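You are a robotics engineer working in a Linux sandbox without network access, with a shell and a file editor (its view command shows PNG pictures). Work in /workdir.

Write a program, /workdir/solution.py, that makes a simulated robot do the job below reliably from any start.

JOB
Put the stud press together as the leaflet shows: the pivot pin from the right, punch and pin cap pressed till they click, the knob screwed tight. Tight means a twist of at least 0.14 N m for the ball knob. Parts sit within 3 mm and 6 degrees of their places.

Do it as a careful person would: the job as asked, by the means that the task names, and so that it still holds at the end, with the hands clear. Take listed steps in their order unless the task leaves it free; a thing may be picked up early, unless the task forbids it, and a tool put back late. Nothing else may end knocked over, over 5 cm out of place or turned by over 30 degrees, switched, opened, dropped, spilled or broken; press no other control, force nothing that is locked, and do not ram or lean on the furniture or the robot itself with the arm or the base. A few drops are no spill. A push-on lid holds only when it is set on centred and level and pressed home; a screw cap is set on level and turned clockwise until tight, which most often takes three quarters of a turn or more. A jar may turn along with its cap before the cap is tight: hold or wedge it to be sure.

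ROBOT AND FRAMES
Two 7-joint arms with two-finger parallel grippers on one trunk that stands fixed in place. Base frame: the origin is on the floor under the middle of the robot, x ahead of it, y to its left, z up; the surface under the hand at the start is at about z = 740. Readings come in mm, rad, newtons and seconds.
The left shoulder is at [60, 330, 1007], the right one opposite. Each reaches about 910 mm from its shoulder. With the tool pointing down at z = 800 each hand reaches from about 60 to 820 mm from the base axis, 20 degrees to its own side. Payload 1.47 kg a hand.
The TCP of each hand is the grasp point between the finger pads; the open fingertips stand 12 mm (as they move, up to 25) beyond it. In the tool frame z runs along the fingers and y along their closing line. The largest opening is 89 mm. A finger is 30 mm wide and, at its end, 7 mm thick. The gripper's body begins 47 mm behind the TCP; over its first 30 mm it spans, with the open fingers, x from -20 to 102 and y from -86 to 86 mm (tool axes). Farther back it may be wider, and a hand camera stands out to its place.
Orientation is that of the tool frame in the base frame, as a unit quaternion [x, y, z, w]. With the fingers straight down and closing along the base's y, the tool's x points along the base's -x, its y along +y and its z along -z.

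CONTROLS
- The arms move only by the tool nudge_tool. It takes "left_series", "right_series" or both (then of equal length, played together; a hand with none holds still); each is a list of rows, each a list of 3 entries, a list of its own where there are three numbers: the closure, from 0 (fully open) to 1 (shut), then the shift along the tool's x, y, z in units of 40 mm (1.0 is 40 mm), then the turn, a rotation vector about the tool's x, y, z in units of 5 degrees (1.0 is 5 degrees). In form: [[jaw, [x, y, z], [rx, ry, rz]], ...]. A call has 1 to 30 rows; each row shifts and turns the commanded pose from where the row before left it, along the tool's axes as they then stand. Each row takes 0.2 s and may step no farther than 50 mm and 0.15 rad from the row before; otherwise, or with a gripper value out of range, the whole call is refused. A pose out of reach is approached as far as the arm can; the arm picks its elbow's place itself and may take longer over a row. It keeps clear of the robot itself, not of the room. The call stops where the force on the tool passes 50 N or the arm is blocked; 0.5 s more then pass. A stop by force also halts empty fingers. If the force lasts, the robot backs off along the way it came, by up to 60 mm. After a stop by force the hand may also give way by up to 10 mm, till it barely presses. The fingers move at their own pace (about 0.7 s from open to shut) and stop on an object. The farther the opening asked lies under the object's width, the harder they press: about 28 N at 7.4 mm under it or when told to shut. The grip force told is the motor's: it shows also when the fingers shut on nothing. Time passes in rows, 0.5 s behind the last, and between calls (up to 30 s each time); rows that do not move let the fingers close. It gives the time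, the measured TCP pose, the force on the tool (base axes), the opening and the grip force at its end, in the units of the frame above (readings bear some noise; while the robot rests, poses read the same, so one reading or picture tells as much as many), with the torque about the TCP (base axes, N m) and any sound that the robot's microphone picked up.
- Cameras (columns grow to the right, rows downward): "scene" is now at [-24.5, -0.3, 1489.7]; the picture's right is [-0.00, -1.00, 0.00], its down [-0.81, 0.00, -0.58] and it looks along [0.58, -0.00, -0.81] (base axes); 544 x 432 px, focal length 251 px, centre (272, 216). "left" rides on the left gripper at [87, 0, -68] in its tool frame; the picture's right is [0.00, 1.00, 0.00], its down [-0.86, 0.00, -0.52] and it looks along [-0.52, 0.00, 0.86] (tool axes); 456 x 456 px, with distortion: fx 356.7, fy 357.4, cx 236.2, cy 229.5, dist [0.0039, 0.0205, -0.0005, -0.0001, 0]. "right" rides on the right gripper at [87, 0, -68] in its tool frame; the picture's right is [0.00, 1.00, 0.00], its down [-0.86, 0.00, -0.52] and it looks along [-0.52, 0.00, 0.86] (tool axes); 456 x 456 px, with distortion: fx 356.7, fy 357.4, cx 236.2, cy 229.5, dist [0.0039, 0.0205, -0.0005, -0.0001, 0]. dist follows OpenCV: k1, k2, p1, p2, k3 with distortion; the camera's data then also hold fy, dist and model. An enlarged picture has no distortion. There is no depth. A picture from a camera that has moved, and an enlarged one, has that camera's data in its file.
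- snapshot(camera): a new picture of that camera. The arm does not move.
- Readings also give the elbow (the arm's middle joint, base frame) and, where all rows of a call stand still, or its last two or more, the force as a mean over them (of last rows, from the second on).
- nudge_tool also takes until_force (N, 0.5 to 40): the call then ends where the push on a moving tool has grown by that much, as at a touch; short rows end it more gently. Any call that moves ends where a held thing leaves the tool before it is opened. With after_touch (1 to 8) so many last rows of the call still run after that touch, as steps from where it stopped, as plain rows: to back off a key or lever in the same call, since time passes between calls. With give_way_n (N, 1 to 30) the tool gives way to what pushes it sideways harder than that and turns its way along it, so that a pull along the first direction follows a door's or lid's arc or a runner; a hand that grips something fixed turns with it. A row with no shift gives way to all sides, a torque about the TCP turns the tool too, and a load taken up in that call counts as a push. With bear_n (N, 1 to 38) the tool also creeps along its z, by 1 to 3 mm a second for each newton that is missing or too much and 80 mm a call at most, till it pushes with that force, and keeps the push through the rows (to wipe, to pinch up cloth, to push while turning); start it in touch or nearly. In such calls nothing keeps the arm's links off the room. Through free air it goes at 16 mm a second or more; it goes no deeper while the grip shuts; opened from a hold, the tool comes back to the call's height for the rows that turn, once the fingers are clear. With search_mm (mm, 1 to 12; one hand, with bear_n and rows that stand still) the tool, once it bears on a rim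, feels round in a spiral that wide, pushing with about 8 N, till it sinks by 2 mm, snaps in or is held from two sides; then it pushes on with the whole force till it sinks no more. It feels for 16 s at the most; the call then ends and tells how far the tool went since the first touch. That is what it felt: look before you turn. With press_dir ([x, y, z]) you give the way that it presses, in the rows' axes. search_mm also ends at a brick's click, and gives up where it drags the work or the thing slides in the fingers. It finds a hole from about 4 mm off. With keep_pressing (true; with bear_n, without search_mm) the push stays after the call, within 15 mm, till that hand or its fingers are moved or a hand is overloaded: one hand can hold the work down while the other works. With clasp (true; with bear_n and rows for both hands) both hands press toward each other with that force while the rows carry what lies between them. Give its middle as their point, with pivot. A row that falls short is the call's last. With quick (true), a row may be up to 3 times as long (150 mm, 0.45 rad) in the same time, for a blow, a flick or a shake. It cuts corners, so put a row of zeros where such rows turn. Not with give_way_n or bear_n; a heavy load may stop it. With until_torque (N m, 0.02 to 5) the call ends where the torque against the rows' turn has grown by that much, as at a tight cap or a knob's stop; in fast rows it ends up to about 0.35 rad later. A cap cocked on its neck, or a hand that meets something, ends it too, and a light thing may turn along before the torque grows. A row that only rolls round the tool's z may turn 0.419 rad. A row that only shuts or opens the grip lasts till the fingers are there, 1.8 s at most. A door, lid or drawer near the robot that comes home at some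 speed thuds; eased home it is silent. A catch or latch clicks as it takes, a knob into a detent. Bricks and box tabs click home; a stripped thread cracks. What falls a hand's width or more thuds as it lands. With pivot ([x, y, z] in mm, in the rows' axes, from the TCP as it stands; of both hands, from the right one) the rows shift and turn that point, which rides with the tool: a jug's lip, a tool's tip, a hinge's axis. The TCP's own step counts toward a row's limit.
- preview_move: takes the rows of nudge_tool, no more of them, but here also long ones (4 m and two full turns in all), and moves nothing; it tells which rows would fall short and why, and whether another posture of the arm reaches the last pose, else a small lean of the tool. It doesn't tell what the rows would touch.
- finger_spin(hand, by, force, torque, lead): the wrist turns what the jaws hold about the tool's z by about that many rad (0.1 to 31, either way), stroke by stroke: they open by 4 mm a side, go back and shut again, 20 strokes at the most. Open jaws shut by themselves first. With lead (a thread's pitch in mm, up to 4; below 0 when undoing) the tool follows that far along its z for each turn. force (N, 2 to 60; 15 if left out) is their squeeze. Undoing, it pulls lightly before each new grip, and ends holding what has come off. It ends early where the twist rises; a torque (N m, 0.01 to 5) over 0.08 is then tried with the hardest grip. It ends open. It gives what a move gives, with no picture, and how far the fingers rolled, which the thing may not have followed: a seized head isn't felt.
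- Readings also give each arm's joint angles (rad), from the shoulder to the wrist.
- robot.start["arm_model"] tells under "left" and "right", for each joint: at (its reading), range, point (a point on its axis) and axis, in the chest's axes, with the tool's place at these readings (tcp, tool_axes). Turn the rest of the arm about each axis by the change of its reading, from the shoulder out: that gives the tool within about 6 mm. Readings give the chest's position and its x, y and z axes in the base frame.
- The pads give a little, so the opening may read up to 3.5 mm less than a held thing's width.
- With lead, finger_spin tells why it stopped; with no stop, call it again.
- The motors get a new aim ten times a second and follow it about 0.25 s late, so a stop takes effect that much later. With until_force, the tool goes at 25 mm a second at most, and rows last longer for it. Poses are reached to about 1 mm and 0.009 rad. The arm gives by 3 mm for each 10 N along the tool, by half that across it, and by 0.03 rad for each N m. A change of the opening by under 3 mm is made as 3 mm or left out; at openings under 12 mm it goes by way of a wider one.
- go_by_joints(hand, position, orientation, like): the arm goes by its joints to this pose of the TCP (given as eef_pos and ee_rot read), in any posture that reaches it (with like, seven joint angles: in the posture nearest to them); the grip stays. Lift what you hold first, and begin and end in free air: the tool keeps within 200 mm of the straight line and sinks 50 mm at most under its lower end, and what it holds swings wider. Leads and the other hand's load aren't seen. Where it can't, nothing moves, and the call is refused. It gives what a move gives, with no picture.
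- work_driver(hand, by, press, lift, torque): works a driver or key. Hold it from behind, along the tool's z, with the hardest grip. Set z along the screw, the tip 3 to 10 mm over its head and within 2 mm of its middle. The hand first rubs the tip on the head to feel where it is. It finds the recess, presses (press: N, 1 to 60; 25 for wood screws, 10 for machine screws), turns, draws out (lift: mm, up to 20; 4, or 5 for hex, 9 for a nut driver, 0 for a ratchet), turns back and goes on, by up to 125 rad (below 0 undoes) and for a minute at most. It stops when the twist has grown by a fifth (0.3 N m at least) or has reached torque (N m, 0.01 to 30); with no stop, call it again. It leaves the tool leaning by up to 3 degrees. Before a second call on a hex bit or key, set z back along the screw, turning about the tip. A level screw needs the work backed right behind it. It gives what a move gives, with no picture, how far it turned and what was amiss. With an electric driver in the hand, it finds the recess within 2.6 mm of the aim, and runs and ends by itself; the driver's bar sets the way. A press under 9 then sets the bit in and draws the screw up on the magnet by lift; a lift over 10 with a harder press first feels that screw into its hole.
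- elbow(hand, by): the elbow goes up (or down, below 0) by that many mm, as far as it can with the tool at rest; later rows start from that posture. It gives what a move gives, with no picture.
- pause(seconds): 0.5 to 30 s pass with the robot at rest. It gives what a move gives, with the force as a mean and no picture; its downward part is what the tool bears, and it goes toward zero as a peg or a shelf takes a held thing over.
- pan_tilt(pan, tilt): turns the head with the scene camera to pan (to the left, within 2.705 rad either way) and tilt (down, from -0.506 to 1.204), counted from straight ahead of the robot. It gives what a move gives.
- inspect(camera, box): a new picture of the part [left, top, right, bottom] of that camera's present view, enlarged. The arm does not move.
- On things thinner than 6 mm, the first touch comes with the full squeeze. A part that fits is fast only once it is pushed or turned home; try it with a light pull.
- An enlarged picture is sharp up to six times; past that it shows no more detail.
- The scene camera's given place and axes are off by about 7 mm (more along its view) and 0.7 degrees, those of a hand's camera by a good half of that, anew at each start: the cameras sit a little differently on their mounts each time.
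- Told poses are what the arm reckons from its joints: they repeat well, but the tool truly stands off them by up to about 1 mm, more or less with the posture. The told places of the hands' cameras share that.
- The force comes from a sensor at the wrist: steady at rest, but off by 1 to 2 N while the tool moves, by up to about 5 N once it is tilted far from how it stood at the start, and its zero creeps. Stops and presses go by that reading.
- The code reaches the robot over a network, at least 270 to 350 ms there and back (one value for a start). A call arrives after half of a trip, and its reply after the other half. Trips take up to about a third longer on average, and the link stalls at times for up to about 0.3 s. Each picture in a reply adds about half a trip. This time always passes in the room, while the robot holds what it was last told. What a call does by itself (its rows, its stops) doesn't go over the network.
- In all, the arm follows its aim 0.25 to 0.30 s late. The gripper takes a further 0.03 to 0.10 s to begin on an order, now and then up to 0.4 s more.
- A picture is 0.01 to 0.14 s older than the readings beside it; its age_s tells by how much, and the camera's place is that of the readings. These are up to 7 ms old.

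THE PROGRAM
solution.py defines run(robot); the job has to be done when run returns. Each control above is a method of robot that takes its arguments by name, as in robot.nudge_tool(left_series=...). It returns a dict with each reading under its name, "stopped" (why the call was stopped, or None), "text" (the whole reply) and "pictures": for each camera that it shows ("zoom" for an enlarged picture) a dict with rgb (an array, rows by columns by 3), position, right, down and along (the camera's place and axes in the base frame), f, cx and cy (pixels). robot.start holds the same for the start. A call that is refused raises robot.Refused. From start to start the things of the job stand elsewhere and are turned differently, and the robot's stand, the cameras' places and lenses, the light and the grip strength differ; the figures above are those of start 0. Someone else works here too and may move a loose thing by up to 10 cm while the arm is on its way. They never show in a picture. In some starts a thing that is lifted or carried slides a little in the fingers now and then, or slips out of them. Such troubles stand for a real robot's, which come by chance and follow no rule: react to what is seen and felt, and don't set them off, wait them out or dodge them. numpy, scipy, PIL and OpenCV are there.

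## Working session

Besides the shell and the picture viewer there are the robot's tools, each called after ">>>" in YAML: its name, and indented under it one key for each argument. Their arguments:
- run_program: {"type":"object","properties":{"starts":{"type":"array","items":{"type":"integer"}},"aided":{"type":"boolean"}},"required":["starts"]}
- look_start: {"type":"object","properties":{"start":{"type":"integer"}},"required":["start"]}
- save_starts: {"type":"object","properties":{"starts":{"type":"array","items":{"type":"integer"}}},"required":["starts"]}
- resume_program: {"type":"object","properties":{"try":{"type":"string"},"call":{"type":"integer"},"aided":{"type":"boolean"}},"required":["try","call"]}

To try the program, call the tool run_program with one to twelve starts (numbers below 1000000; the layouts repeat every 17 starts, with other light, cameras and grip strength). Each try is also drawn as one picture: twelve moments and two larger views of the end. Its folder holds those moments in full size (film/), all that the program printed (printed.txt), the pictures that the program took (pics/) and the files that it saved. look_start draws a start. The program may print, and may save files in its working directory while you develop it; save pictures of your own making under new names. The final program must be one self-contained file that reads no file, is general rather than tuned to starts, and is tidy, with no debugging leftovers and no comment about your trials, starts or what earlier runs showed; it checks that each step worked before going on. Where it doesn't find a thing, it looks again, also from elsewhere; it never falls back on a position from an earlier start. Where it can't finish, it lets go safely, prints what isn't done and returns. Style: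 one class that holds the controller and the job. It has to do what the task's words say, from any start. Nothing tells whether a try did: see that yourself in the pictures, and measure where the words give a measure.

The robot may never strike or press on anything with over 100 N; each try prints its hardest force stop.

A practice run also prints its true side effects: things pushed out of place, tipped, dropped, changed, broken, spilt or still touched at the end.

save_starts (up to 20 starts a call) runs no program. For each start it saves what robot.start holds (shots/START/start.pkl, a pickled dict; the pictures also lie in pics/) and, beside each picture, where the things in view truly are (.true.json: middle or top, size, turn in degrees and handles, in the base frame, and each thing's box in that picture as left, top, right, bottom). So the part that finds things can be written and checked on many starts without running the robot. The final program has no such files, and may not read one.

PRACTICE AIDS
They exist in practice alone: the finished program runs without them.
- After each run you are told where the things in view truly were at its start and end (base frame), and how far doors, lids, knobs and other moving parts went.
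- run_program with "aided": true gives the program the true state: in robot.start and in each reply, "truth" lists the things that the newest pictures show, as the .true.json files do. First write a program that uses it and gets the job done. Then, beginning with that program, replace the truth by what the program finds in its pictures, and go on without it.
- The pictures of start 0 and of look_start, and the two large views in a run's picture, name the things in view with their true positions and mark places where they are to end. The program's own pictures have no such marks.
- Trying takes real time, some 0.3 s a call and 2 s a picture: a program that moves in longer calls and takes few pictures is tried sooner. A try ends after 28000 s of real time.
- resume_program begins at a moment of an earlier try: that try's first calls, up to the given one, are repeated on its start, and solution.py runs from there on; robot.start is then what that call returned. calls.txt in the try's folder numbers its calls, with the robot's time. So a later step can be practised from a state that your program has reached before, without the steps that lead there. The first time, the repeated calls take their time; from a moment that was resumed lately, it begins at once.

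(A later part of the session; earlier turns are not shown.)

```bash
cd /workdir && cat src/b_arm.py
```

```text
Plan = collections.namedtuple('Plan', 'cost path posture')


class StudPress:
    """The controller of the two arms and the assembly job."""

    def __init__(self, robot):
        self.robot = robot
        self.read = dict(robot.start)
        self.hands = ('left', 'right')
        self.rng = np.random.default_rng(1)
        self.jaw = dict.fromkeys(self.hands, 0.0)
        self.aim = {}       # the commanded tool poses in the base frame, where they are known
        self.plain = {camera: picture(camera, data) for camera, data in robot.start['pictures'].items()}
        self.station = dict.fromkeys(self.plain, pose((0, 0, 749)))  # as each arm or camera reckons it
        self.mount = dict.fromkeys(self.plain, np.eye(4))            # each camera's offset from its told place
        self.white = {}     # what each camera makes of neutral grey
        self.sightings = {camera: [] for camera in self.mount}
        self.parts = {}     # the poses of the parts that no hand holds
        self.held = {}      # hand: (part, its pose in the tool frame)
        self.frame = np.eye(4)  # the pose of the press, which stands loose on its board
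        self.goals = dict(GOALS)
        self.leaflet = []
        self.views = []     # pictures in which the loose parts still lie as they do now
        self.templates = {}
        self.latest = 'left'  # the hand that travelled last
        self.clicks = 0
        self.done = []

    # ------------------------------------------------------------ readings

    def call(self, control, **arguments):
        reply = getattr(self.robot, control)(**arguments)
        self.read.update(reply)
        self.clicks += 'snap' in reply['text'] or 'click' in reply['text']
        return reply

    def other(self, hand):
        return 'left' if hand == 'right' else 'right'

    def joints(self, hand):
        return np.array(self.read[hand + '_joint angles'], float)

    def width(self, hand):
        return float(self.read[hand + '_grip_width'])

    def force(self, hand):
        return np.array(self.read[hand + '_ft_force']) @ self.station[hand][:3, :3]

    def tool(self, hand):
        told = np.eye(4)
        told[:3, :3] = Rotation.from_quat(self.read[hand + '_ee_rot']).as_matrix()
        told[:3, 3] = self.read[hand + '_eef_pos']
        return inv(self.station[hand]) @ told

    # ------------------------------------------------------------ kinematics

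    def forward(self, hand, postures):
        """The tool's pose, and a point and the axis of each joint, for each posture."""
        model = self.robot.start['arm_model'][hand]
        chest = np.eye(4)
        chest[:3, :3], chest[:3, 3] = np.transpose(self.robot.start['chest axes']), self.robot.start['chest position']
        link = np.tile(inv(self.station[hand]) @ chest, (len(postures), 1, 1))
        points, axes = [], []
        for turn, point, axis in zip((postures - model['at']).T, np.array(model['point']), unit(model['axis'])):
            points.append(link[:, :3, :3] @ point + link[:, :3, 3])
            axes.append(link[:, :3, :3] @ axis)
            cross, turn = np.cross(np.eye(3), axis), turn[:, None, None]
            joint = np.tile(np.eye(4), (len(postures), 1, 1))
            joint[:, :3, :3] += np.sin(turn) * cross + (1 - np.cos(turn)) * (cross @ cross)
            joint[:, :3, 3] = point - joint[:, :3, :3] @ point
            link = link @ joint
        tool = np.eye(4)
        tool[:3, :3], tool[:3, 3] = np.transpose(model['tool_axes']), model['tcp']
        return link @ tool, np.stack(points, 1), np.stack(axes, 1)

    def limits(self, hand):
        """Joint ranges that leave room for short straight moves and keep the arm off itself."""
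        low, high = np.transpose(self.robot.start['arm_model'][hand]['range'])
        return low + [0.3, 0.3, 0.3, 0.4, 0.3, 0.35, 0.3], high - [0.3, 0.3, 0.3, 0.3, 0.3, 0.55, 0.3]

    def inverse(self, hand, targets, postures, rounds=30):
        """Postures near the given ones for these tool poses, and how freely each moves (0: missed)."""
        low, high = self.limits(hand)
        for _ in range(rounds):
            tools, points, axes = self.forward(hand, postures)
            turn = Rotation.from_matrix(targets[..., :3, :3] @ tools[:, :3, :3].transpose(0, 2, 1)).as_rotvec()
            error = np.c_[(targets[..., :3, 3] - tools[:, :3, 3]) / 300, turn]
            jacobian = np.concatenate([np.cross(axes, tools[:, None, :3, 3] - points) / 300, axes], 2)
            square = jacobian.transpose(0, 2, 1) @ jacobian
            step = (jacobian @ np.linalg.solve(square + 1e-3 * np.eye(6), error[..., None]))[..., 0]
            step *= np.minimum(1, 0.6 / np.maximum(abs(step).max(1, keepdims=True), 1e-9))
            postures = np.clip(postures + step, low, high)
        return postures, np.sqrt(abs(np.linalg.eigvalsh(square)[:, 0])) * (norm(error, axis=1) < 4e-3)

    # ------------------------------------------------------------ clearances

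    def links(self, hand, postures):
        """Balls that cover the arm from the shoulder to the flange, and the tool's pose."""
        tools, points, axes = self.forward(hand, postures)
        shoulder, upper, elbow, wrist, flange = (points[:, i] for i in (1, 2, 3, 5, 6))
        forearm = axes[:, 4] * ((wrist - elbow) * axes[:, 4]).sum(1, keepdims=True)
        back = tools[:, :3, 2]
        balls = [shoulder + (upper - shoulder) * s for s in (0.55, 0.8, 1)] + [elbow]
        balls += [wrist - forearm * s for s in (0.9, 0.75, 0.6, 0.45, 0.3, 0.15, 0)]
        balls += [wrist + axes[:, 5] * 30, wrist - axes[:, 5] * 30, flange - back * 90, flange - back * 45]
        return np.stack(balls, 1), np.array([70.0] * 4 + [55] * 7 + [50, 50, 52, 46]), tools

    def body(self, hand, posture=None, margin=0):
        """An arm with its hand, as solids: as it stands, or in the given posture."""
        balls, radii, tools = self.links(hand, (self.joints(hand) if posture is None else posture)[None])
        tool = self.tool(hand) if posture is None else tools[0]
        out = [('ball', pose(at), np.full(3, radius + margin)) for at, radius in zip(balls[0], radii)]
        return out + solids(sum(gripper(self.width(hand)), []), tool)

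    def holder(self, name):
        return next((hand for hand in self.held if self.held[hand][0] == name), None)

    def place(self, name):
        """A part's pose, wherever it is."""
        hand = self.holder(name)
        return self.tool(hand) @ self.held[hand][1] if hand else self.parts[name]

    def put(self, name, at):
        """Notes a part's pose, wherever it is."""
        hand = self.holder(name)
        if hand:
            self.held[hand] = name, inv(self.tool(hand)) @ at
        else:
            self.parts[name] = at

    def fixtures(self, without=()):
        """The press, the board and the parts on them, as solids."""
        out = solids(FRAME + CASTING, self.frame) + solids(BOARD + RING)
        for name, at in self.parts.items():
            if name not in without:
                out += solids(SHAPES[name], at)
        return out

    def room(self, hand, without=(), alone=False, margin=ARM_MARGIN):
        """All that this hand has to keep off."""
        trunk = [lathe([(700, 70), (1010, 70)], pose((60, SIDE[hand] * 330, 0))),
                 lathe([(700, 80 + margin), (1080 + margin, 80 + margin)], pose((60, -SIDE[hand] * 330, 0)))]
        trunk += [lathe([(700, 50), (1550, 50)], pose((-40, 0, 0))), box((-200, 150), (-450, 450), (600, 760))]
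        out = self.fixtures(without) + solids(BENCH + NEIGHBOURS + self.leaflet) + solids(trunk, inv(self.station[hand]))
        if len(self.parts) + len(self.held) < len(SHAPES):
            out += solids([box((-250, 300), (-300, 320), (TABLE, 100))])
        if not alone:
            out += self.body(self.other(hand), margin=margin)
            name = self.held.get(self.other(hand), [None])[0]
            if name and name not in without:
                out += solids(SHAPES[name], self.place(name))
        return out

    def hand_gap(self, tools, width, things, step=9):
        """The hand's clearance at each tool pose; all but the pads count as 3 mm bigger."""
        pads, rest = gripper(width)
        pads, rest = skin(solids(pads), step * 0.7), np.vstack([skin(solids(rest[:5]), step * 2.2),
                                                               skin(solids(rest[5:]), step * 1.3)])
        return np.minimum(distance(carry(tools, pads), things, 40).min(1),
                          distance(carry(tools, rest), things, 43).min(1) - 3)

    def arm_gap(self, hand, postures, things):
        balls, radii, _ = self.links(hand, postures)
        return (distance(balls, things, 130) - radii).min(1)

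    def travel_gap(self, hand, postures, things):
        """The least clearance of the arm, the hand and its load in each posture."""
        tools = self.forward(hand, postures)[0]
        gap = np.minimum(self.arm_gap(hand, postures, things), self.hand_gap(tools, self.width(hand), things, 15))
        if hand in self.held:
            name, grip = self.held[hand]
            gap = np.minimum(gap, distance(carry(tools, skin(solids(SHAPES[name], grip), 10)), things, 40).min(1))
        return gap

    # ------------------------------------------------------------ planning

    def postures(self, hand, paths, things, seeds=20):
        """For each path of tool poses the best posture at its start and a cost (inf: none will do)."""
        paths = np.array(paths)
        now = self.joints(hand)
        low, high = self.limits(hand)
        starts = np.array([0.6, -0.1, -0.3, 1.9, 0, 1.2, 0]) + self.rng.uniform(-1, 1, (seeds, 7)) * [
            1.4, 0.8, 1.3, 0.4, 2.4, 0.8, 2.6]
        starts[0] = now
        which = np.repeat(np.arange(len(paths)), seeds)
        found, cost, first = np.tile(starts, (len(paths), 1)), np.zeros(len(which)), None
        for k in range(paths.shape[1]):
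            before = found
            found, ease = self.inverse(hand, paths[which, k], before, 10 if k else 30)
            gap = self.arm_gap(hand, found, things)
            spare = np.minimum(found - low, high - found)
            cost += (np.maximum(0.35 - spare, 0).sum(1) * 3 + np.maximum(0.22 - ease, 0) * 12
                     + np.maximum(40 - gap, 0) / 30) / paths.shape[1]
            if k == 0:
                first = found
                across = self.forward(hand, found)[1][:, 5, 1] * -SIDE[hand]
                cost += norm(found - now, axis=1) * 0.12 + np.maximum(abs(found[:, 2]) - 1.4, 0) + np.maximum(across, 0) / 200
            good = (ease > 0.07) & (gap > 8) & ((abs(found - before).max(1) < 0.8) | (k == 0))
            found, cost, first, which = found[good], cost[good], first[good], which[good]
            if not len(which):
                break
        best = [(np.inf, None)] * len(paths)
        for i in np.argsort(-cost):
            best[which[i]] = cost[i], first[i]
        return best

    def route(self, hand, goal, margin):
        """Postures that lead to the goal posture through free air, joined by straight joint moves."""
        things, start = self.room(hand, margin=margin), self.joints(hand)
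        ends = np.array([start, goal])
        end_gaps, end_tools = self.travel_gap(hand, ends, things), self.forward(hand, ends)[0]

        def advance(a, b):
            """The last free posture on the way from a to b."""
            way = np.linspace(a, b, int(norm(b - a) / 0.05) + 3)
            need = np.minimum(22, (end_gaps - 1.5 + 25 * norm(way[:, None] - ends, axis=2)).min(1))
            for k in range(1, len(way), 12):
                tight = np.flatnonzero(self.travel_gap(hand, way[k:k + 12], things) < need[k:k + 12])
                if len(tight):
                    return way[max(k + tight[0] - 3, 0)]
            return b

        def grow(tree, toward):
            branch = min(tree, key=lambda branch: norm((branch[-1] - toward) * [2, 2, 1.5, 1.5, 1, 1, 0.5]))
            reached = advance(branch[-1], toward)
            if reached is toward or norm(reached - branch[-1]) > 0.1:
                tree.append(branch + [reached])
            return reached is toward

        if advance(start, goal) is goal:
            return [goal]
        trees = [[[start]], [[goal]]]
        shifts = [(UP * up - tool[:3, 2] * back, tool) for up, back in ((0, 90), (70, 0), (120, 120), (160, 0), (260, 0))
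                  for tool in end_tools]
        for k in range(900):
            tree = trees[k % 2]
            if k < len(shifts):
                toward = self.inverse(hand, pose(shifts[k][0]) @ shifts[k][1], ends[k % 2][None], 12)[0][0]
            else:
                near = tree[self.rng.integers(len(tree))][-1] if k % 3 else start + (goal - start) * self.rng.random()
                toward = np.clip(near + self.rng.normal(0, 0.55, 7), *self.limits(hand))
            size = len(tree)
            grow(tree, toward)
            if len(tree) > size and grow(trees[1 - k % 2], tree[-1][-1]):
                rest, way = trees[0][-1] + trees[1][-1][-2::-1], [start]
                while len(rest) > 1:
                    skip = next((i for i in range(len(rest) - 1, 1, -1) if advance(rest[0], rest[i]) is rest[i]), 1)
                    rest = rest[skip:]
                    way.append(rest[0])
                return way[1:]
        raise RuntimeError(f'no free way for the {hand} arm')

    # ------------------------------------------------------------ moving

    def swing(self, hand, posture, target=None, splits=3):
        """One straight joint move; a long or refused one is halved.  Tells whether the robot made it."""
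        start = self.joints(hand)
        if abs(posture - start).max() < 1.5:
            told = self.station[hand] @ (self.forward(hand, posture[None])[0][0] if target is None else target)
            try:
                reply = self.call('go_by_joints', hand=hand, position=told[:3, 3].tolist(), like=posture.tolist(),
                                  orientation=Rotation.from_matrix(told[:3, :3]).as_quat().tolist())
            except self.robot.Refused:
                splits -= 1
            else:
                self.aim[hand] = None if reply['stopped'] else told
                self.check_hold(hand)
                if reply['stopped']:
                    raise RuntimeError(f"the {hand} arm was stopped: {reply['stopped']}")
                return True
        return (splits > 0 and self.swing(hand, (start + posture) / 2, None, splits)
                and self.swing(hand, posture, target, splits))

    def travel(self, hand, target, posture=None):
        """Takes the tool through free air to a pose; where the robot refuses, by a wider way."""
        self.latest = hand
        for margin in ARM_MARGIN + np.array([0, 25, 50]):
            if posture is None:
                posture = self.postures(hand, [[target]], self.room(hand, margin=margin), 60)[0][1]
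            if posture is None:
                break
            way = self.route(hand, posture, margin)
            if all(self.swing(hand, via) for via in way[:-1]) and self.swing(hand, posture, target):
                return
        raise RuntimeError(f"the {hand} arm can't get to its place")

    def nudge(self, hand, rows, **options):
        reply = self.call('nudge_tool', **{hand + '_series': rows}, **options)
        if reply['stopped'] or 'bear_n' in options or 'give_way_n' in options:
            self.aim[hand] = None
        self.check_hold(hand)
        return reply

    def slide(self, hand, target, step=20, **options):
        """Moves the tool straight to a pose; tells whether it got there unstopped."""
        start = self.tool(hand) if self.aim.get(hand) is None else inv(self.station[hand]) @ self.aim[hand]
        move = inv(start) @ target
        turn = Rotation.from_matrix(move[:3, :3]).as_rotvec(degrees=True)
        count = int(max(norm(move[:3, 3]) / step, norm(turn) / 5)) + 1
        rows = [[self.jaw[hand], (move[:3, 3] @ pose(turn=turn * i / count)[:3, :3] / count / 40).tolist(),
                 (turn / count / 5).tolist()] for i in range(count)]
        self.aim[hand] = self.station[hand] @ target
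        return not any(self.nudge(hand, rows[i:i + 30], **options)['stopped'] for i in range(0, count, 30))

    def stay(self, hand, count=1, **options):
        """Rows that don't move."""
        return self.nudge(hand, [[self.jaw[hand], [0, 0, 0], [0, 0, 0]]] * count, **options)

    def check_hold(self, hand):
        if hand in self.held and self.width(hand) < 3:
            raise RuntimeError(f'the {self.held.pop(hand)[0]} slipped out')

    def open_to(self, hand, width):
        self.jaw[hand] = float(np.clip(1 - width / 89, 0, 1))
        return self.stay(hand)

    def park(self, hand):
        """Takes an arm out of the other one's way and out of the head's view."""
        if abs(self.joints(hand) - PARKED).max() > 0.2:
            self.travel(hand, self.forward(hand, PARKED[None])[0][0], PARKED)

    def clear(self):
        """Parks both hands, the one that came last first."""
        for hand in self.latest, self.other(self.latest):
            self.park(hand)
```

```bash
cd /workdir && cat src/c_eye.py
```

```text
    # ------------------------------------------------------------ seeing

    def eye(self, view):
        """The pose of the camera that took a picture."""
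        return inv(self.station[view.camera]) @ view.told @ self.mount[view.camera]

    def look(self, camera, point=None, radius=None, tiles=1):
        """An undistorted picture, enlarged round a point if one is given, put together from tiles."""
        plain = self.plain[camera]
        middle = half = plain.size / 2
        if point is not None:
            eye = self.eye(plain) if camera == 'scene' else self.tool(camera) @ CAMERA @ self.mount[camera]
            ahead = carry(inv(eye), np.array(point, float))
            half = np.clip(plain.f * radius / max(ahead[2], 1) * half / half.min(), half / 6, half)
            middle = np.clip(project(plain, ahead), half, plain.size - half)
        whole, side = None, 2 * half / (0.95 * tiles + 0.05)
        for corner in itertools.product(range(tiles), repeat=2):
            corner = middle - half + 0.95 * side * corner
            corners = np.round([corner, corner + side]).astype(int).ravel().tolist()
            tile = self.call('inspect', camera=camera, box=corners)['pictures']['zoom']
            if whole is None:
                size = (np.array(tile['rgb'].shape[:2]) * (0.95 * tiles + 0.05)).astype(int) - 8 * (tiles - 1)
                whole = dict(tile, rgb=np.full((*size, 3), np.nan, np.float32))
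            scale = whole['f'] / tile['f']
            shift = [whole[key] - 0.5 - scale * (tile[key] - 0.5) for key in ('cx', 'cy')]
            laid = cv2.warpAffine(np.float32(tile['rgb']) + 1, np.c_[np.eye(2) * scale, shift], size[::-1],
                                  flags=cv2.INTER_NEAREST if tiles == 1 else cv2.INTER_LINEAR, borderValue=(np.nan,) * 3)
            ratio = whole['rgb'] / laid
            gain = np.nanmedian(ratio, (0, 1)) if np.isfinite(ratio).any() else 1
            whole['rgb'] = np.where(np.isnan(whole['rgb']), laid * gain, whole['rgb'])
        whole['rgb'] = np.nan_to_num(whole['rgb'], nan=np.nanmedian(whole['rgb']))
        return picture(camera, whole, sum((moved(self.body(hand), self.station[hand]) for hand in self.hands), []))

    def screens(self, view, name):
        """All that may hide a thing in a picture."""
        arms = [thing for thing in view.arms if distance(view.told[None, :3, 3], [thing])[0] > 12]
        arms = moved(arms, inv(self.station[view.camera]))
        if name in SHAPES:
            return arms + self.fixtures([name]) + solids(self.leaflet[:1])
        return arms + [solid for part, at in self.parts.items() for solid in solids(SHAPES[part], at)]

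    def template(self, name, direction, count):
        """About count points, with tangents, of a thing's outline as seen from a direction."""
        key = name, *direction, count
        if key not in self.templates:
            points, tangents = outline(LOOKS[name][0], MIDDLES[name] + unit(direction) * 700, 1.5)
            if name == 'ram' and direction[0] > 1:  # the polished shaft shows a streak along its axis
                streak = np.array([(9, 0, z) for z in range(4, 84, 3)])
                points, tangents = np.vstack([points, streak]), np.vstack([tangents, 0 * streak + UP])
            flat = points - np.outer(points @ unit(direction), unit(direction))
            apart = np.sort(np.unique(np.round(flat / 2.5), axis=0, return_index=True)[1])
            chosen = apart[np.linspace(0, len(apart) - 1, count).astype(int)]
            self.templates[key] = points[chosen].astype(np.float32), tangents[chosen].astype(np.float32)
        return self.templates[key]

    def depth_map(self, view, name):
        """How far each pixel may look for a thing: up to other things, and not at all on their edges."""
        if name not in view.maps:
            rays = np.mgrid[2:view.size[1]:4, 2:view.size[0]:4][::-1].transpose(1, 2, 0)
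            rays = np.dstack([(rays - view.centre) / view.f, np.ones(rays.shape[:2])])
            eye = self.eye(view)
            things = moved(self.screens(view, name), inv(eye))
            depth = 2000 * (1 - cover(2000 * rays.reshape(-1, 3), np.zeros(3), things).reshape(rays.shape[:2]))
            depth[[0, -1]] = depth[:, [0, -1]] = -100
            depth = cv2.resize(depth.astype(np.float32) + 4, view.size, interpolation=cv2.INTER_NEAREST)
            if name in SHAPES:
                known = sum((moved(SHAPES[part], at) for part, at in self.parts.items() if part != name),
                            moved(LOOKS['frame'][0], self.frame) + BOARD + RING)
                points = carry(inv(eye), outline(known, eye[:3, 3], 1.5)[0])
                points = points[sample(view, depth, project(view, points)) > points[:, 2] - 4]
                for pixel, away in zip(project(view, points), points[:, 2]):
                    cv2.circle(depth, np.round(pixel).astype(int), int(1.5 + 1.5 * view.f / max(away, 60)), -100, -1)
            view.maps[name] = depth
        return view.maps[name]

    def match(self, name, poses, view, blur, count=60):
        """A picture's evidence for a thing at each pose: below 0 where it should show there and doesn't."""
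        _, colour, marks, _ = LOOKS[name]
        depth, poses = self.depth_map(view, name), (inv(self.eye(view)) @ poses).astype(np.float32)
        marks = carry(poses, np.array(marks, np.float32))
        middles, pixels = marks.mean(1), project(view, marks)
        seen = sample(view, depth, pixels) > marks[..., 2]
        score = -0.15 * seen.mean(1)
        white = self.white.get(view.camera, np.full(3, np.median(view.rgb)))
        hue = ((sample(view, tint_map(view, colour, white), pixels) * seen).sum(1) + 0.01) / (seen.sum(1) + 0.02)
        shown = np.flatnonzero(inside(view, project(view, middles), -60) & (middles[:, 2] > 30) & (hue > 0.1))
        poses, middles, hue = poses[shown], middles[shown], np.minimum(0.2 + 1.3 * hue[shown, None], 1)
        toward = -unit(np.einsum('nij,ni->nj', poses[:, :3, :3], middles))
        if name in ROUND:
            poses = poses @ pose(turn=np.degrees(np.arctan2(toward[:, 1:2], toward[:, :1])) * UP).astype(np.float32)
            toward = np.c_[norm(toward[:, :2], axis=1), 0 * shown, toward[:, 2]]
        groups = np.round(toward * 6).astype(int)
        codes = (groups + 6) @ [1, 13, 169]
        for code in np.unique(codes):
            chosen = np.flatnonzero(codes == code)
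            points, tangents = self.template(name, groups[chosen[0]], count)
            points, tangents = carry(poses[chosen], points), tangents @ poses[chosen, :3, :3].transpose(0, 2, 1)
            x, y = (tangents[..., i] * points[..., 2] - points[..., i] * tangents[..., 2] for i in (0, 1))
            pixels = project(view, points)
            edges = sample(view, edge_map(view, blur * view.f / np.median(middles[chosen, 2])), pixels)
            agreed = (edges[..., 0] * (x * x - y * y) + edges[..., 1] * 2 * x * y) / (x * x + y * y + 1e-3)
            seen = sample(view, depth, pixels) > points[..., 2]
            score[shown[chosen]] = ((agreed * hue[chosen] - 0.15) * seen).mean(1)
        return score

    def narrow(self, name, poses, views, stages, axes=np.eye(3), doubt=None):
        """Jitters and selects poses in stages of (blur, kept, shift, turn); the best one and its evidence."""
        for blur, kept, shift, turn in stages:
            poses = np.repeat(poses, max(1, 1500 // len(poses)), axis=0)
            jitter = self.rng.normal(size=(2, len(poses), 3)) * self.rng.uniform(0, 1.3, (len(poses), 1))
            middles = carry(poses, MIDDLES[name][None])[:, 0]
            poses = pose(middles + (jitter[0] * shift) @ axes.T, (jitter[1] * turn) @ axes.T) @ pose(-middles) @ poses
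            scores = np.array([self.match(name, poses, view, blur) for view in views]).T
            best = np.argsort((doubt(poses) if doubt else 0) - scores.sum(1))[:kept]
            poses, scores = poses[best], scores[best]
        return poses[0], scores[0]

    def fit(self, name, views, model, leeway, start=0.0, reaches=(5, 3, 2, 2)):
        """Parameters, expected within leeway of 0, that lay the shapes' edges on those of the pictures.

        model(parameters, k) is the shapes' pose in the frame of camera k.  Also tells the share of
        the visible edges that was found in each picture.
        """
        shapes, leeway = LOOKS[name][0], np.array(leeway, float)
        found = 0 * leeway + start
        screens = [moved(self.screens(view, name), inv(self.eye(view))) for view in views]
        for reach in reaches:
            slopes, offsets, weights, owners = [], [], [], []
            for k, view in enumerate(views):
                at = model(found, k)
                step = 5 * norm(carry(at, shapes[0][1][:3, 3])) / view.f
                points, tangents = outline(shapes, inv(at)[:3, 3], step)
                ahead = carry(at, points)
                seen = inside(view, project(view, ahead), 4) & (ahead[:, 2] > 30) & (cover(ahead, np.zeros(3), screens[k], 1.5) == 0)
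                if not seen.any():
                    continue
                points, pixels = points[seen], project(view, ahead[seen])
                normals = unit(project(view, carry(at, points + 0.1 * tangents[seen])) - pixels)[:, ::-1] * [1, -1]
                offset, clear = nearest_edges(view, pixels, normals, reach)
                slope = np.array([((project(view, carry(model(found + 0.01 * nudge, k), points)) - pixels)
                                   * normals).sum(1) / 0.01 for nudge in np.eye(len(found))]).T
                for values, new in zip((slopes, offsets, weights, owners),
                                       (slope, offset + slope @ found, clear, np.full(len(clear), k))):
                    values.append(new)
            if not slopes:
                return found, np.zeros(len(views))
            slopes, offsets, weights, owners = map(np.concatenate, (slopes, offsets, weights, owners))
            for scale in (reach / 2, reach / 3, reach / 3):
                weighted = slopes.T * weights / (1 + ((offsets - slopes @ found) / scale) ** 2) * 0.3
                found = np.linalg.solve(weighted @ slopes + np.diag(leeway ** -2), weighted @ offsets)
        good = (abs(offsets - slopes @ found) < 1.2) & (weights > 0.15)
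        return found, np.bincount(owners, good, len(views)) / np.maximum(np.bincount(owners, None, len(views)), 20)

    def ground(self, points):
        """The height of what lies under some points."""
        height = np.full(len(points), TABLE)
        for _, at, half in solids(BOARD + CASTING[:2]):
            over = (abs(points[:, :2] - at[:2, 3]) < half[:2]).all(1)
            height[over] = np.maximum(height[over], at[2, 3] + half[2])
        return height

    def resting(self, name, spots, yaws, heights=None):
        """The poses in which a thing may rest with its middle over some spots."""
        shapes, _, marks, tilts = LOOKS[name]
        out = []
        for tilt in tilts:
            for yaw in yaws[:1] if name in ROUND and tilt % 180 == 0 else yaws:
                at = pose(turn=(0, 0, yaw)) @ pose(turn=(tilt, 0, 0)) @ pose(-np.mean(marks, 0))
                points = skin(solids(shapes, at), 6)
                foot = points[points[:, 2] < points[:, 2].min() + 1].mean(0)
                floor = self.ground(spots + foot[:2]) - points[:, 2].min() if heights is None else heights
                out.append(pose(np.c_[spots, floor + 0 * spots[:, 0]]) @ at)
        return np.concatenate(out)

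    def search(self, name, views, poses, blur=4.0, rivals=12):
        """The best of many poses, bettered, and each picture's evidence for it."""
        scores = sum(self.match(name, poses, view, blur, 36) for view in views)
        poses, found = poses[np.argsort(-scores)[:20000]], []
        length = np.ptp(skin(solids(LOOKS[name][0]), 30), axis=0).max()
        spin = 50 * blur / length
        stages = [(blur * size, kept, np.array([1, 1, 0.4]) * blur * size, np.array([1.2, 1.2, 2]) * spin * size)
                  for size, kept in ((0.75, 60), (0.5, 25), (0.35, 10), (0.25, 1))]
        while len(poses) and len(found) < rivals:
            middles = carry(poses, MIDDLES[name][None])[:, 0]
            axes = poses[:, :3, 2:3] if name in ROUND else poses[:, :3, :3]
            alike = (norm(middles - middles[0], axis=1) < 15 + length / 4) & ((axes * axes[0]).sum(1).min(1) > 0.8)
            found.append(self.narrow(name, poses[alike][:60], views, stages))
            poses = poses[~alike]
        return max(found, key=lambda pair: pair[1].sum())

    def refine(self, name, at, views, shift, turn, axes=np.eye(3), rough=None):
        """A pose bettered by the pictures' edges, within so many mm and degrees along the given axes."""
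        eyes, middle = [inv(self.eye(view)) for view in views], carry(at, MIDDLES[name])
        start = np.eye(4) if rough is None else pose(-middle) @ rough @ inv(at) @ pose(middle)
        start = np.r_[start[:3, 3] @ axes, Rotation.from_matrix(start[:3, :3]).as_rotvec(degrees=True) @ axes]

        def changed(by):
            return pose(middle + axes @ by[:3], axes @ by[3:6]) @ pose(-middle) @ at

        def model(by, k):  # each view has a depth of its own, so that a part's apparent size doesn't place it
            return pose(unit(carry(eyes[k], middle)) * by[6 + k]) @ eyes[k] @ changed(by)

        depths = np.full(len(views), 5.0 if name in SHAPES else 0.01)
        found, shares = self.fit(name, views, model, np.r_[shift, turn, depths], np.r_[start, 0 * depths])
        return changed(found), shares

    def anchored(self, view):
        """The view, with its camera's place put right by the edges of the press in it."""
        at, shares = self.refine('frame', self.frame, [view], [0.7] * 3, [0.12] * 3)
        if shares[0] > 0.5:
            station = self.station[view.camera]
            view.told = station @ self.frame @ inv(at) @ inv(station) @ view.told
        return view

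    def follow_frame(self):
        """Notes how far the press has been pushed, and with it all that belongs on it."""
        view, shift, turn = self.look('scene', (10, 0, 100), 170), np.array([3, 3, 0.01]), np.array([0.01, 0.01, 1.5])
        rough, _ = self.narrow('frame', self.frame[None], [view], [(3, 20, shift, turn), (1, 1, shift / 3, turn / 3)])
        at, shares = self.refine('frame', self.frame, [view], shift, turn, rough=rough)
        self.note('frame', [view], self.frame, rough, at, _, shares)
        if shares[0] > 0.6:
            change, self.frame = at @ inv(self.frame), at
            self.goals = {name: change @ goal for name, goal in self.goals.items()}
            self.parts.update({name: change @ self.parts[name] for name in self.done})

    def measure(self, name, cameras, shift=(3, 3, 3), turn=(3, 3, 3), focus=None):
        """Betters a part's pose from close pictures and tells their evidence for it.

        The part may be off by about shift and turn: along the tool's axes if a hand holds it.
        """
        at, holder = self.place(name), self.holder(name)
        point, radius = focus or (MIDDLES[name], {'lever': 105, 'ram': 70}.get(name, 42))
        views = [self.look(camera, carry(at, np.array(point)), radius) for camera in cameras]
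        if distance(carry(at, np.array([point])), solids(FRAME, self.frame))[0] < 60:
            views = [self.anchored(view) for view in views]
        axes = self.tool(holder)[:3, :3] if holder else np.eye(3)
        stages = [(blur, kept, np.multiply(shift, size), np.multiply(turn, size))
                  for blur, kept, size in ((2.5, 40, 1), (1.2, 15, 0.4), (0.6, 1, 0.15))]

        def doubt(poses):
            off = (carry(poses, MIDDLES[name][None])[:, 0] - carry(at, MIDDLES[name])) @ axes / shift
            tipped = np.degrees(np.cross(at[:3, 2], poses[:, :3, 2])) @ axes / turn
            return 0.02 * (off ** 2 + tipped ** 2).sum(1)

        rough, evidence = self.narrow(name, at[None], views, stages, axes, doubt)
        rough = realigned(at, rough) if name in ROUND else rough
        fine, shares = self.refine(name, at, views, shift, turn, axes, rough)
        self.note(name, views, at, rough, fine, evidence, shares)
        if evidence.max() > 0.1:
            self.put(name, realigned(at, fine) if name in ROUND else fine)
        return evidence

    def watch(self, hand, points, across=None, keep_off=(), name=None):
        """Takes a hand to where its camera sees some points, if possible square to another line of sight."""
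        points, things = np.array(points, float), self.room(hand) + list(keep_off)
        screens = self.room(hand, [name])
        tools, costs = [], []
        for azimuth, height, away in itertools.product(np.radians(range(0, 360, 30)), (0.15, 0.6, 1.5, 6), (190, 260)):
            toward = -unit([np.cos(azimuth), np.sin(azimuth), height])
            eye = pointing(points.mean(0) - toward * away, toward, UP)
            cost = 8 * (cover(points, eye[:3, 3], screens) > 0).mean() + away / 150
            cost += 0 if across is None else 4 * (toward @ unit(across)) ** 2
            tools += [eye @ pose(turn=(0, 0, roll)) @ inv(CAMERA) for roll in range(0, 360, 90)]
            costs += [cost] * 4
        costs += np.maximum(35 - self.hand_gap(np.array(tools), self.width(hand), things, 15), 0) * 0.3
        plan = self.best(hand, np.array(tools)[:, None], things, [self.width(hand)], costs, 60)
        if plan.path is None:
            raise RuntimeError(f'the {hand} camera finds no place to look from')
        self.travel(hand, plan.path[0], plan.posture)

    def calibrate(self, view, doubt):
        """Measures the press in one more picture and adjusts that camera's mount and station to all of them."""
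        camera = view.camera
        at, _ = self.narrow('press', np.eye(4)[None], [view], [
            (doubt * size, kept, doubt * size, doubt * size / 8) for size, kept in ((1, 60), (0.5, 20), (0.25, 5), (0.1, 1))])
        before = self.station[camera]
        self.station[camera] = before @ at
        at, shares = self.refine('press', np.eye(4), [view], [5] * 3, [2] * 3)
        ahead, self.station[camera] = inv(self.eye(view)) @ at, before
        if shares[0] < 0.5:
            return False
        self.sightings[camera].append((view, ahead))
        views, aheads = zip(*self.sightings[camera])
        level = pose(before[:3, 3], UP * np.degrees(np.arctan2(before[1, 0], before[0, 0])))
        leeway = np.array([100] * 3 + [0.1, 0.1, 10] + [4, 4, 6] + [0.5] * 3 + [0.3] * 3 * len(views))
        corners = np.array([[0, -60, 30], [0, 60, 30], [-40, 0, 180], [80, 0, 200], [60, 0, 0]], float)

        def model(by, k):
            return (inv(pose(by[12:].reshape(-1, 3)[k]) @ views[k].told @ pose(by[6:9], by[9:12]))
                    @ level @ pose(by[:3], by[3:6]))

        def misfit(by):
            return np.concatenate([by / leeway] + [(carry(model(by, k), corners) - carry(seen, corners)).ravel() / 2
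                                                   for k, seen in enumerate(aheads)])

        by = least_squares(misfit, 0 * leeway).x
        for _ in range(2):
            self.station[camera], self.mount[camera] = level @ pose(by[:3], by[3:6]), pose(by[6:9], by[9:12])
            by, shares = self.fit('press', views, model, leeway, start=by, reaches=(4, 2))
        self.station[camera], self.mount[camera] = level @ pose(by[:3], by[3:6]), pose(by[6:9], by[9:12])
        wood = np.mgrid[-125:135:8, -235:235:8, 1:2].reshape(3, -1).T
        pixels = project(view, carry(inv(self.eye(view)), wood))
        shown = inside(view, pixels) & (cover(wood, self.eye(view)[:3, 3], self.screens(view, 'knob')) == 0)
        if shown.sum() > 300:
            self.white.setdefault(camera, np.median(sample(view, view.rgb, pixels[shown]), 0) / WOOD)
        return True

    def find_press(self):
        """Finds the press with the head's camera, turning the head if need be, and then the leaflet."""
        spots = np.mgrid[250:800:12, -400:400:12].reshape(2, -1).T
        poses = self.resting('press', spots, np.arange(-32, 33, 4), heights=119)
        for turn in (None, (0.0, 0.95), (0.4, 0.85), (-0.4, 0.85)):
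            if turn:
                self.call('pan_tilt', pan=turn[0], tilt=turn[1])
            self.station['scene'] = self.station['left']
            wide = self.plain['scene'] = self.look('scene')
            at, evidence = self.search('press', [wide], poses, 10, 3)
            self.station['scene'] = self.station['scene'] @ at
            if evidence[0] > 0.15 and self.calibrate(self.look('scene', (0, 0, 0), 330), 5):
                break
        else:
            raise RuntimeError("the press can't be found")
        self.station = dict.fromkeys(self.station, self.station['scene'])
        spots = np.mgrid[200:520:14, -400:480:14].reshape(2, -1).T
        at, evidence = self.search('leaflet', [wide], self.resting('leaflet', spots, np.arange(-40, 41, 4)), 10, 3)
        stand = pose((*at[:2, 3], TABLE), UP * np.degrees(np.arctan2(at[1, 0], at[0, 0])))
        self.leaflet = moved(LEAFLET, stand) if evidence[0] > 0.2 else [box((200, 500), (-200, 500), (TABLE, 270))]

    def outlooks(self, hand):
        """Tool poses from which a hand's camera sees its side of the board; the first two see all of it."""
        side = SIDE[hand]
        return [pointing((-30, side * 150, 340), (-0.25, 0, -1), (-1, 0, 0)),
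                pointing((10, side * 150, 340), (0.25, 0, -1), (1, 0, 0)),
                pointing((-10, side * 70, 290), (0, -side * 0.2, -1), (0, side, 0)),
                pointing((0, side * 150, 225), (0.1, -side, -0.15), UP)]

    def set_up(self):
        """Finds the press, measures it with each camera and takes the first survey pictures."""
        for hand in self.hands:
            self.open_to(hand, 89)
            self.park(hand)
        self.find_press()
        self.parts = dict(SOCKETS)
        self.views = [self.look('scene', (30, 0, 0), 330, 2)]
        for hand in self.hands:
            for k, outlook in enumerate(self.outlooks(hand)):
                self.travel(hand, outlook)
                view = self.look(hand, tiles=2) if k < 2 else self.look(hand, (10, 0, 130), 130)
                self.calibrate(view, 4 if self.sightings[hand] else 12)
                self.views += [view] * (k < 2)
            if len(self.sightings[hand]) < 3:
                raise RuntimeError(f"the {hand} camera can't make out the press")
            self.park(hand)
        for view in self.views:
            view.maps.clear()

    def take_survey(self, shift=0):
        """Fresh pictures of the whole board from the head and from each free hand."""
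        free = [hand for hand in self.hands if hand not in self.held]
        for hand in free:
            self.park(hand)
        self.views.append(self.look('scene', (30 + shift, 0, 0), 330, 2))
        for hand in free:
            for outlook in self.outlooks(hand)[:2]:
                self.travel(hand, pose((shift, 0, abs(shift) / 2)) @ outlook)
                self.views.append(self.look(hand, tiles=2))
            self.park(hand)

    def locate(self, name):
        """Finds a loose part in the survey's pictures; while it is in doubt, looks closer or from elsewhere."""
        spots = np.mgrid[-270:330:6, -300:330:6].reshape(2, -1).T
        spots = spots[distance(np.c_[spots, self.ground(spots) + 12], self.fixtures() + solids(NEIGHBOURS)) > 6]
        poses = np.r_[self.resting(name, spots, np.arange(0, 360, 10)), [SOCKETS.get(name, self.goals[name]), self.goals[name]]]
        free = [hand for hand in self.hands if hand not in self.held]
        shifts, examined = [-120, 120] + [0] * (not self.views), []
        while True:
            at, evidence = self.search(name, self.views, poses) if self.views else (np.eye(4), np.zeros(1))
            self.note(name, self.views, at, at, at, evidence, evidence)
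            middle = carry(at, MIDDLES[name])
            if evidence.sum() > 0.7 and (evidence > 0.1).sum() > 1:
                break
            for view in self.views:
                view.maps.clear()
            again = sum(norm(middle - spot) < 25 for spot in examined)
            if evidence.sum() > 0.2 and again < 2 and len(examined) < 6 and free:
                hand = free[0] if middle[1] > 0 else free[-1]
                points = carry(at, np.array(LOOKS[name][2], float))
                self.watch(hand, points + UP * 3, middle - self.eye(self.views[-1])[:3, 3])
                self.views.append(self.look(hand, middle, 110))
                self.park(hand)
                examined.append(middle)
            elif shifts:
                self.take_survey(shifts.pop())
            else:
                raise RuntimeError(f"the {name} can't be found")
        if name != 'spring':
            at = self.refine(name, at, self.views, [2] * 3, [3] * 3)[0]
        self.parts[name] = self.settled(name, at)

    def settled(self, name, at):
        """The resting pose that lies close to a measured one, if there is one."""
        middle, (x, y, _) = carry(at, MIDDLES[name]), at[:3, 2]
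        yaw = np.arctan2(x, -y) if name in ROUND else np.arctan2(at[1, 0], at[0, 0])
        for rest in self.resting(name, middle[None, :2], [np.degrees(yaw)]):
            if (angle(rest[:3, 2], at[:3, 2]) < {'knob': 25, 'lever': 3}.get(name, 12 if abs(rest[2, 2]) > 0.99 else 5)
                    and norm(carry(rest, MIDDLES[name]) - middle) < 4.5 and abs(rest[2, 0] - at[2, 0]) < 0.03 + (name in ROUND)):
                return rest
        return at

    def survey(self):
        """Locates all parts whose place isn't known."""
        for name in ('lever', 'knob', 'cap', 'die', 'punch', 'ram', 'spring', 'pin'):
            if name not in self.parts and not self.holder(name):
                self.locate(name)
        self.views = []
```

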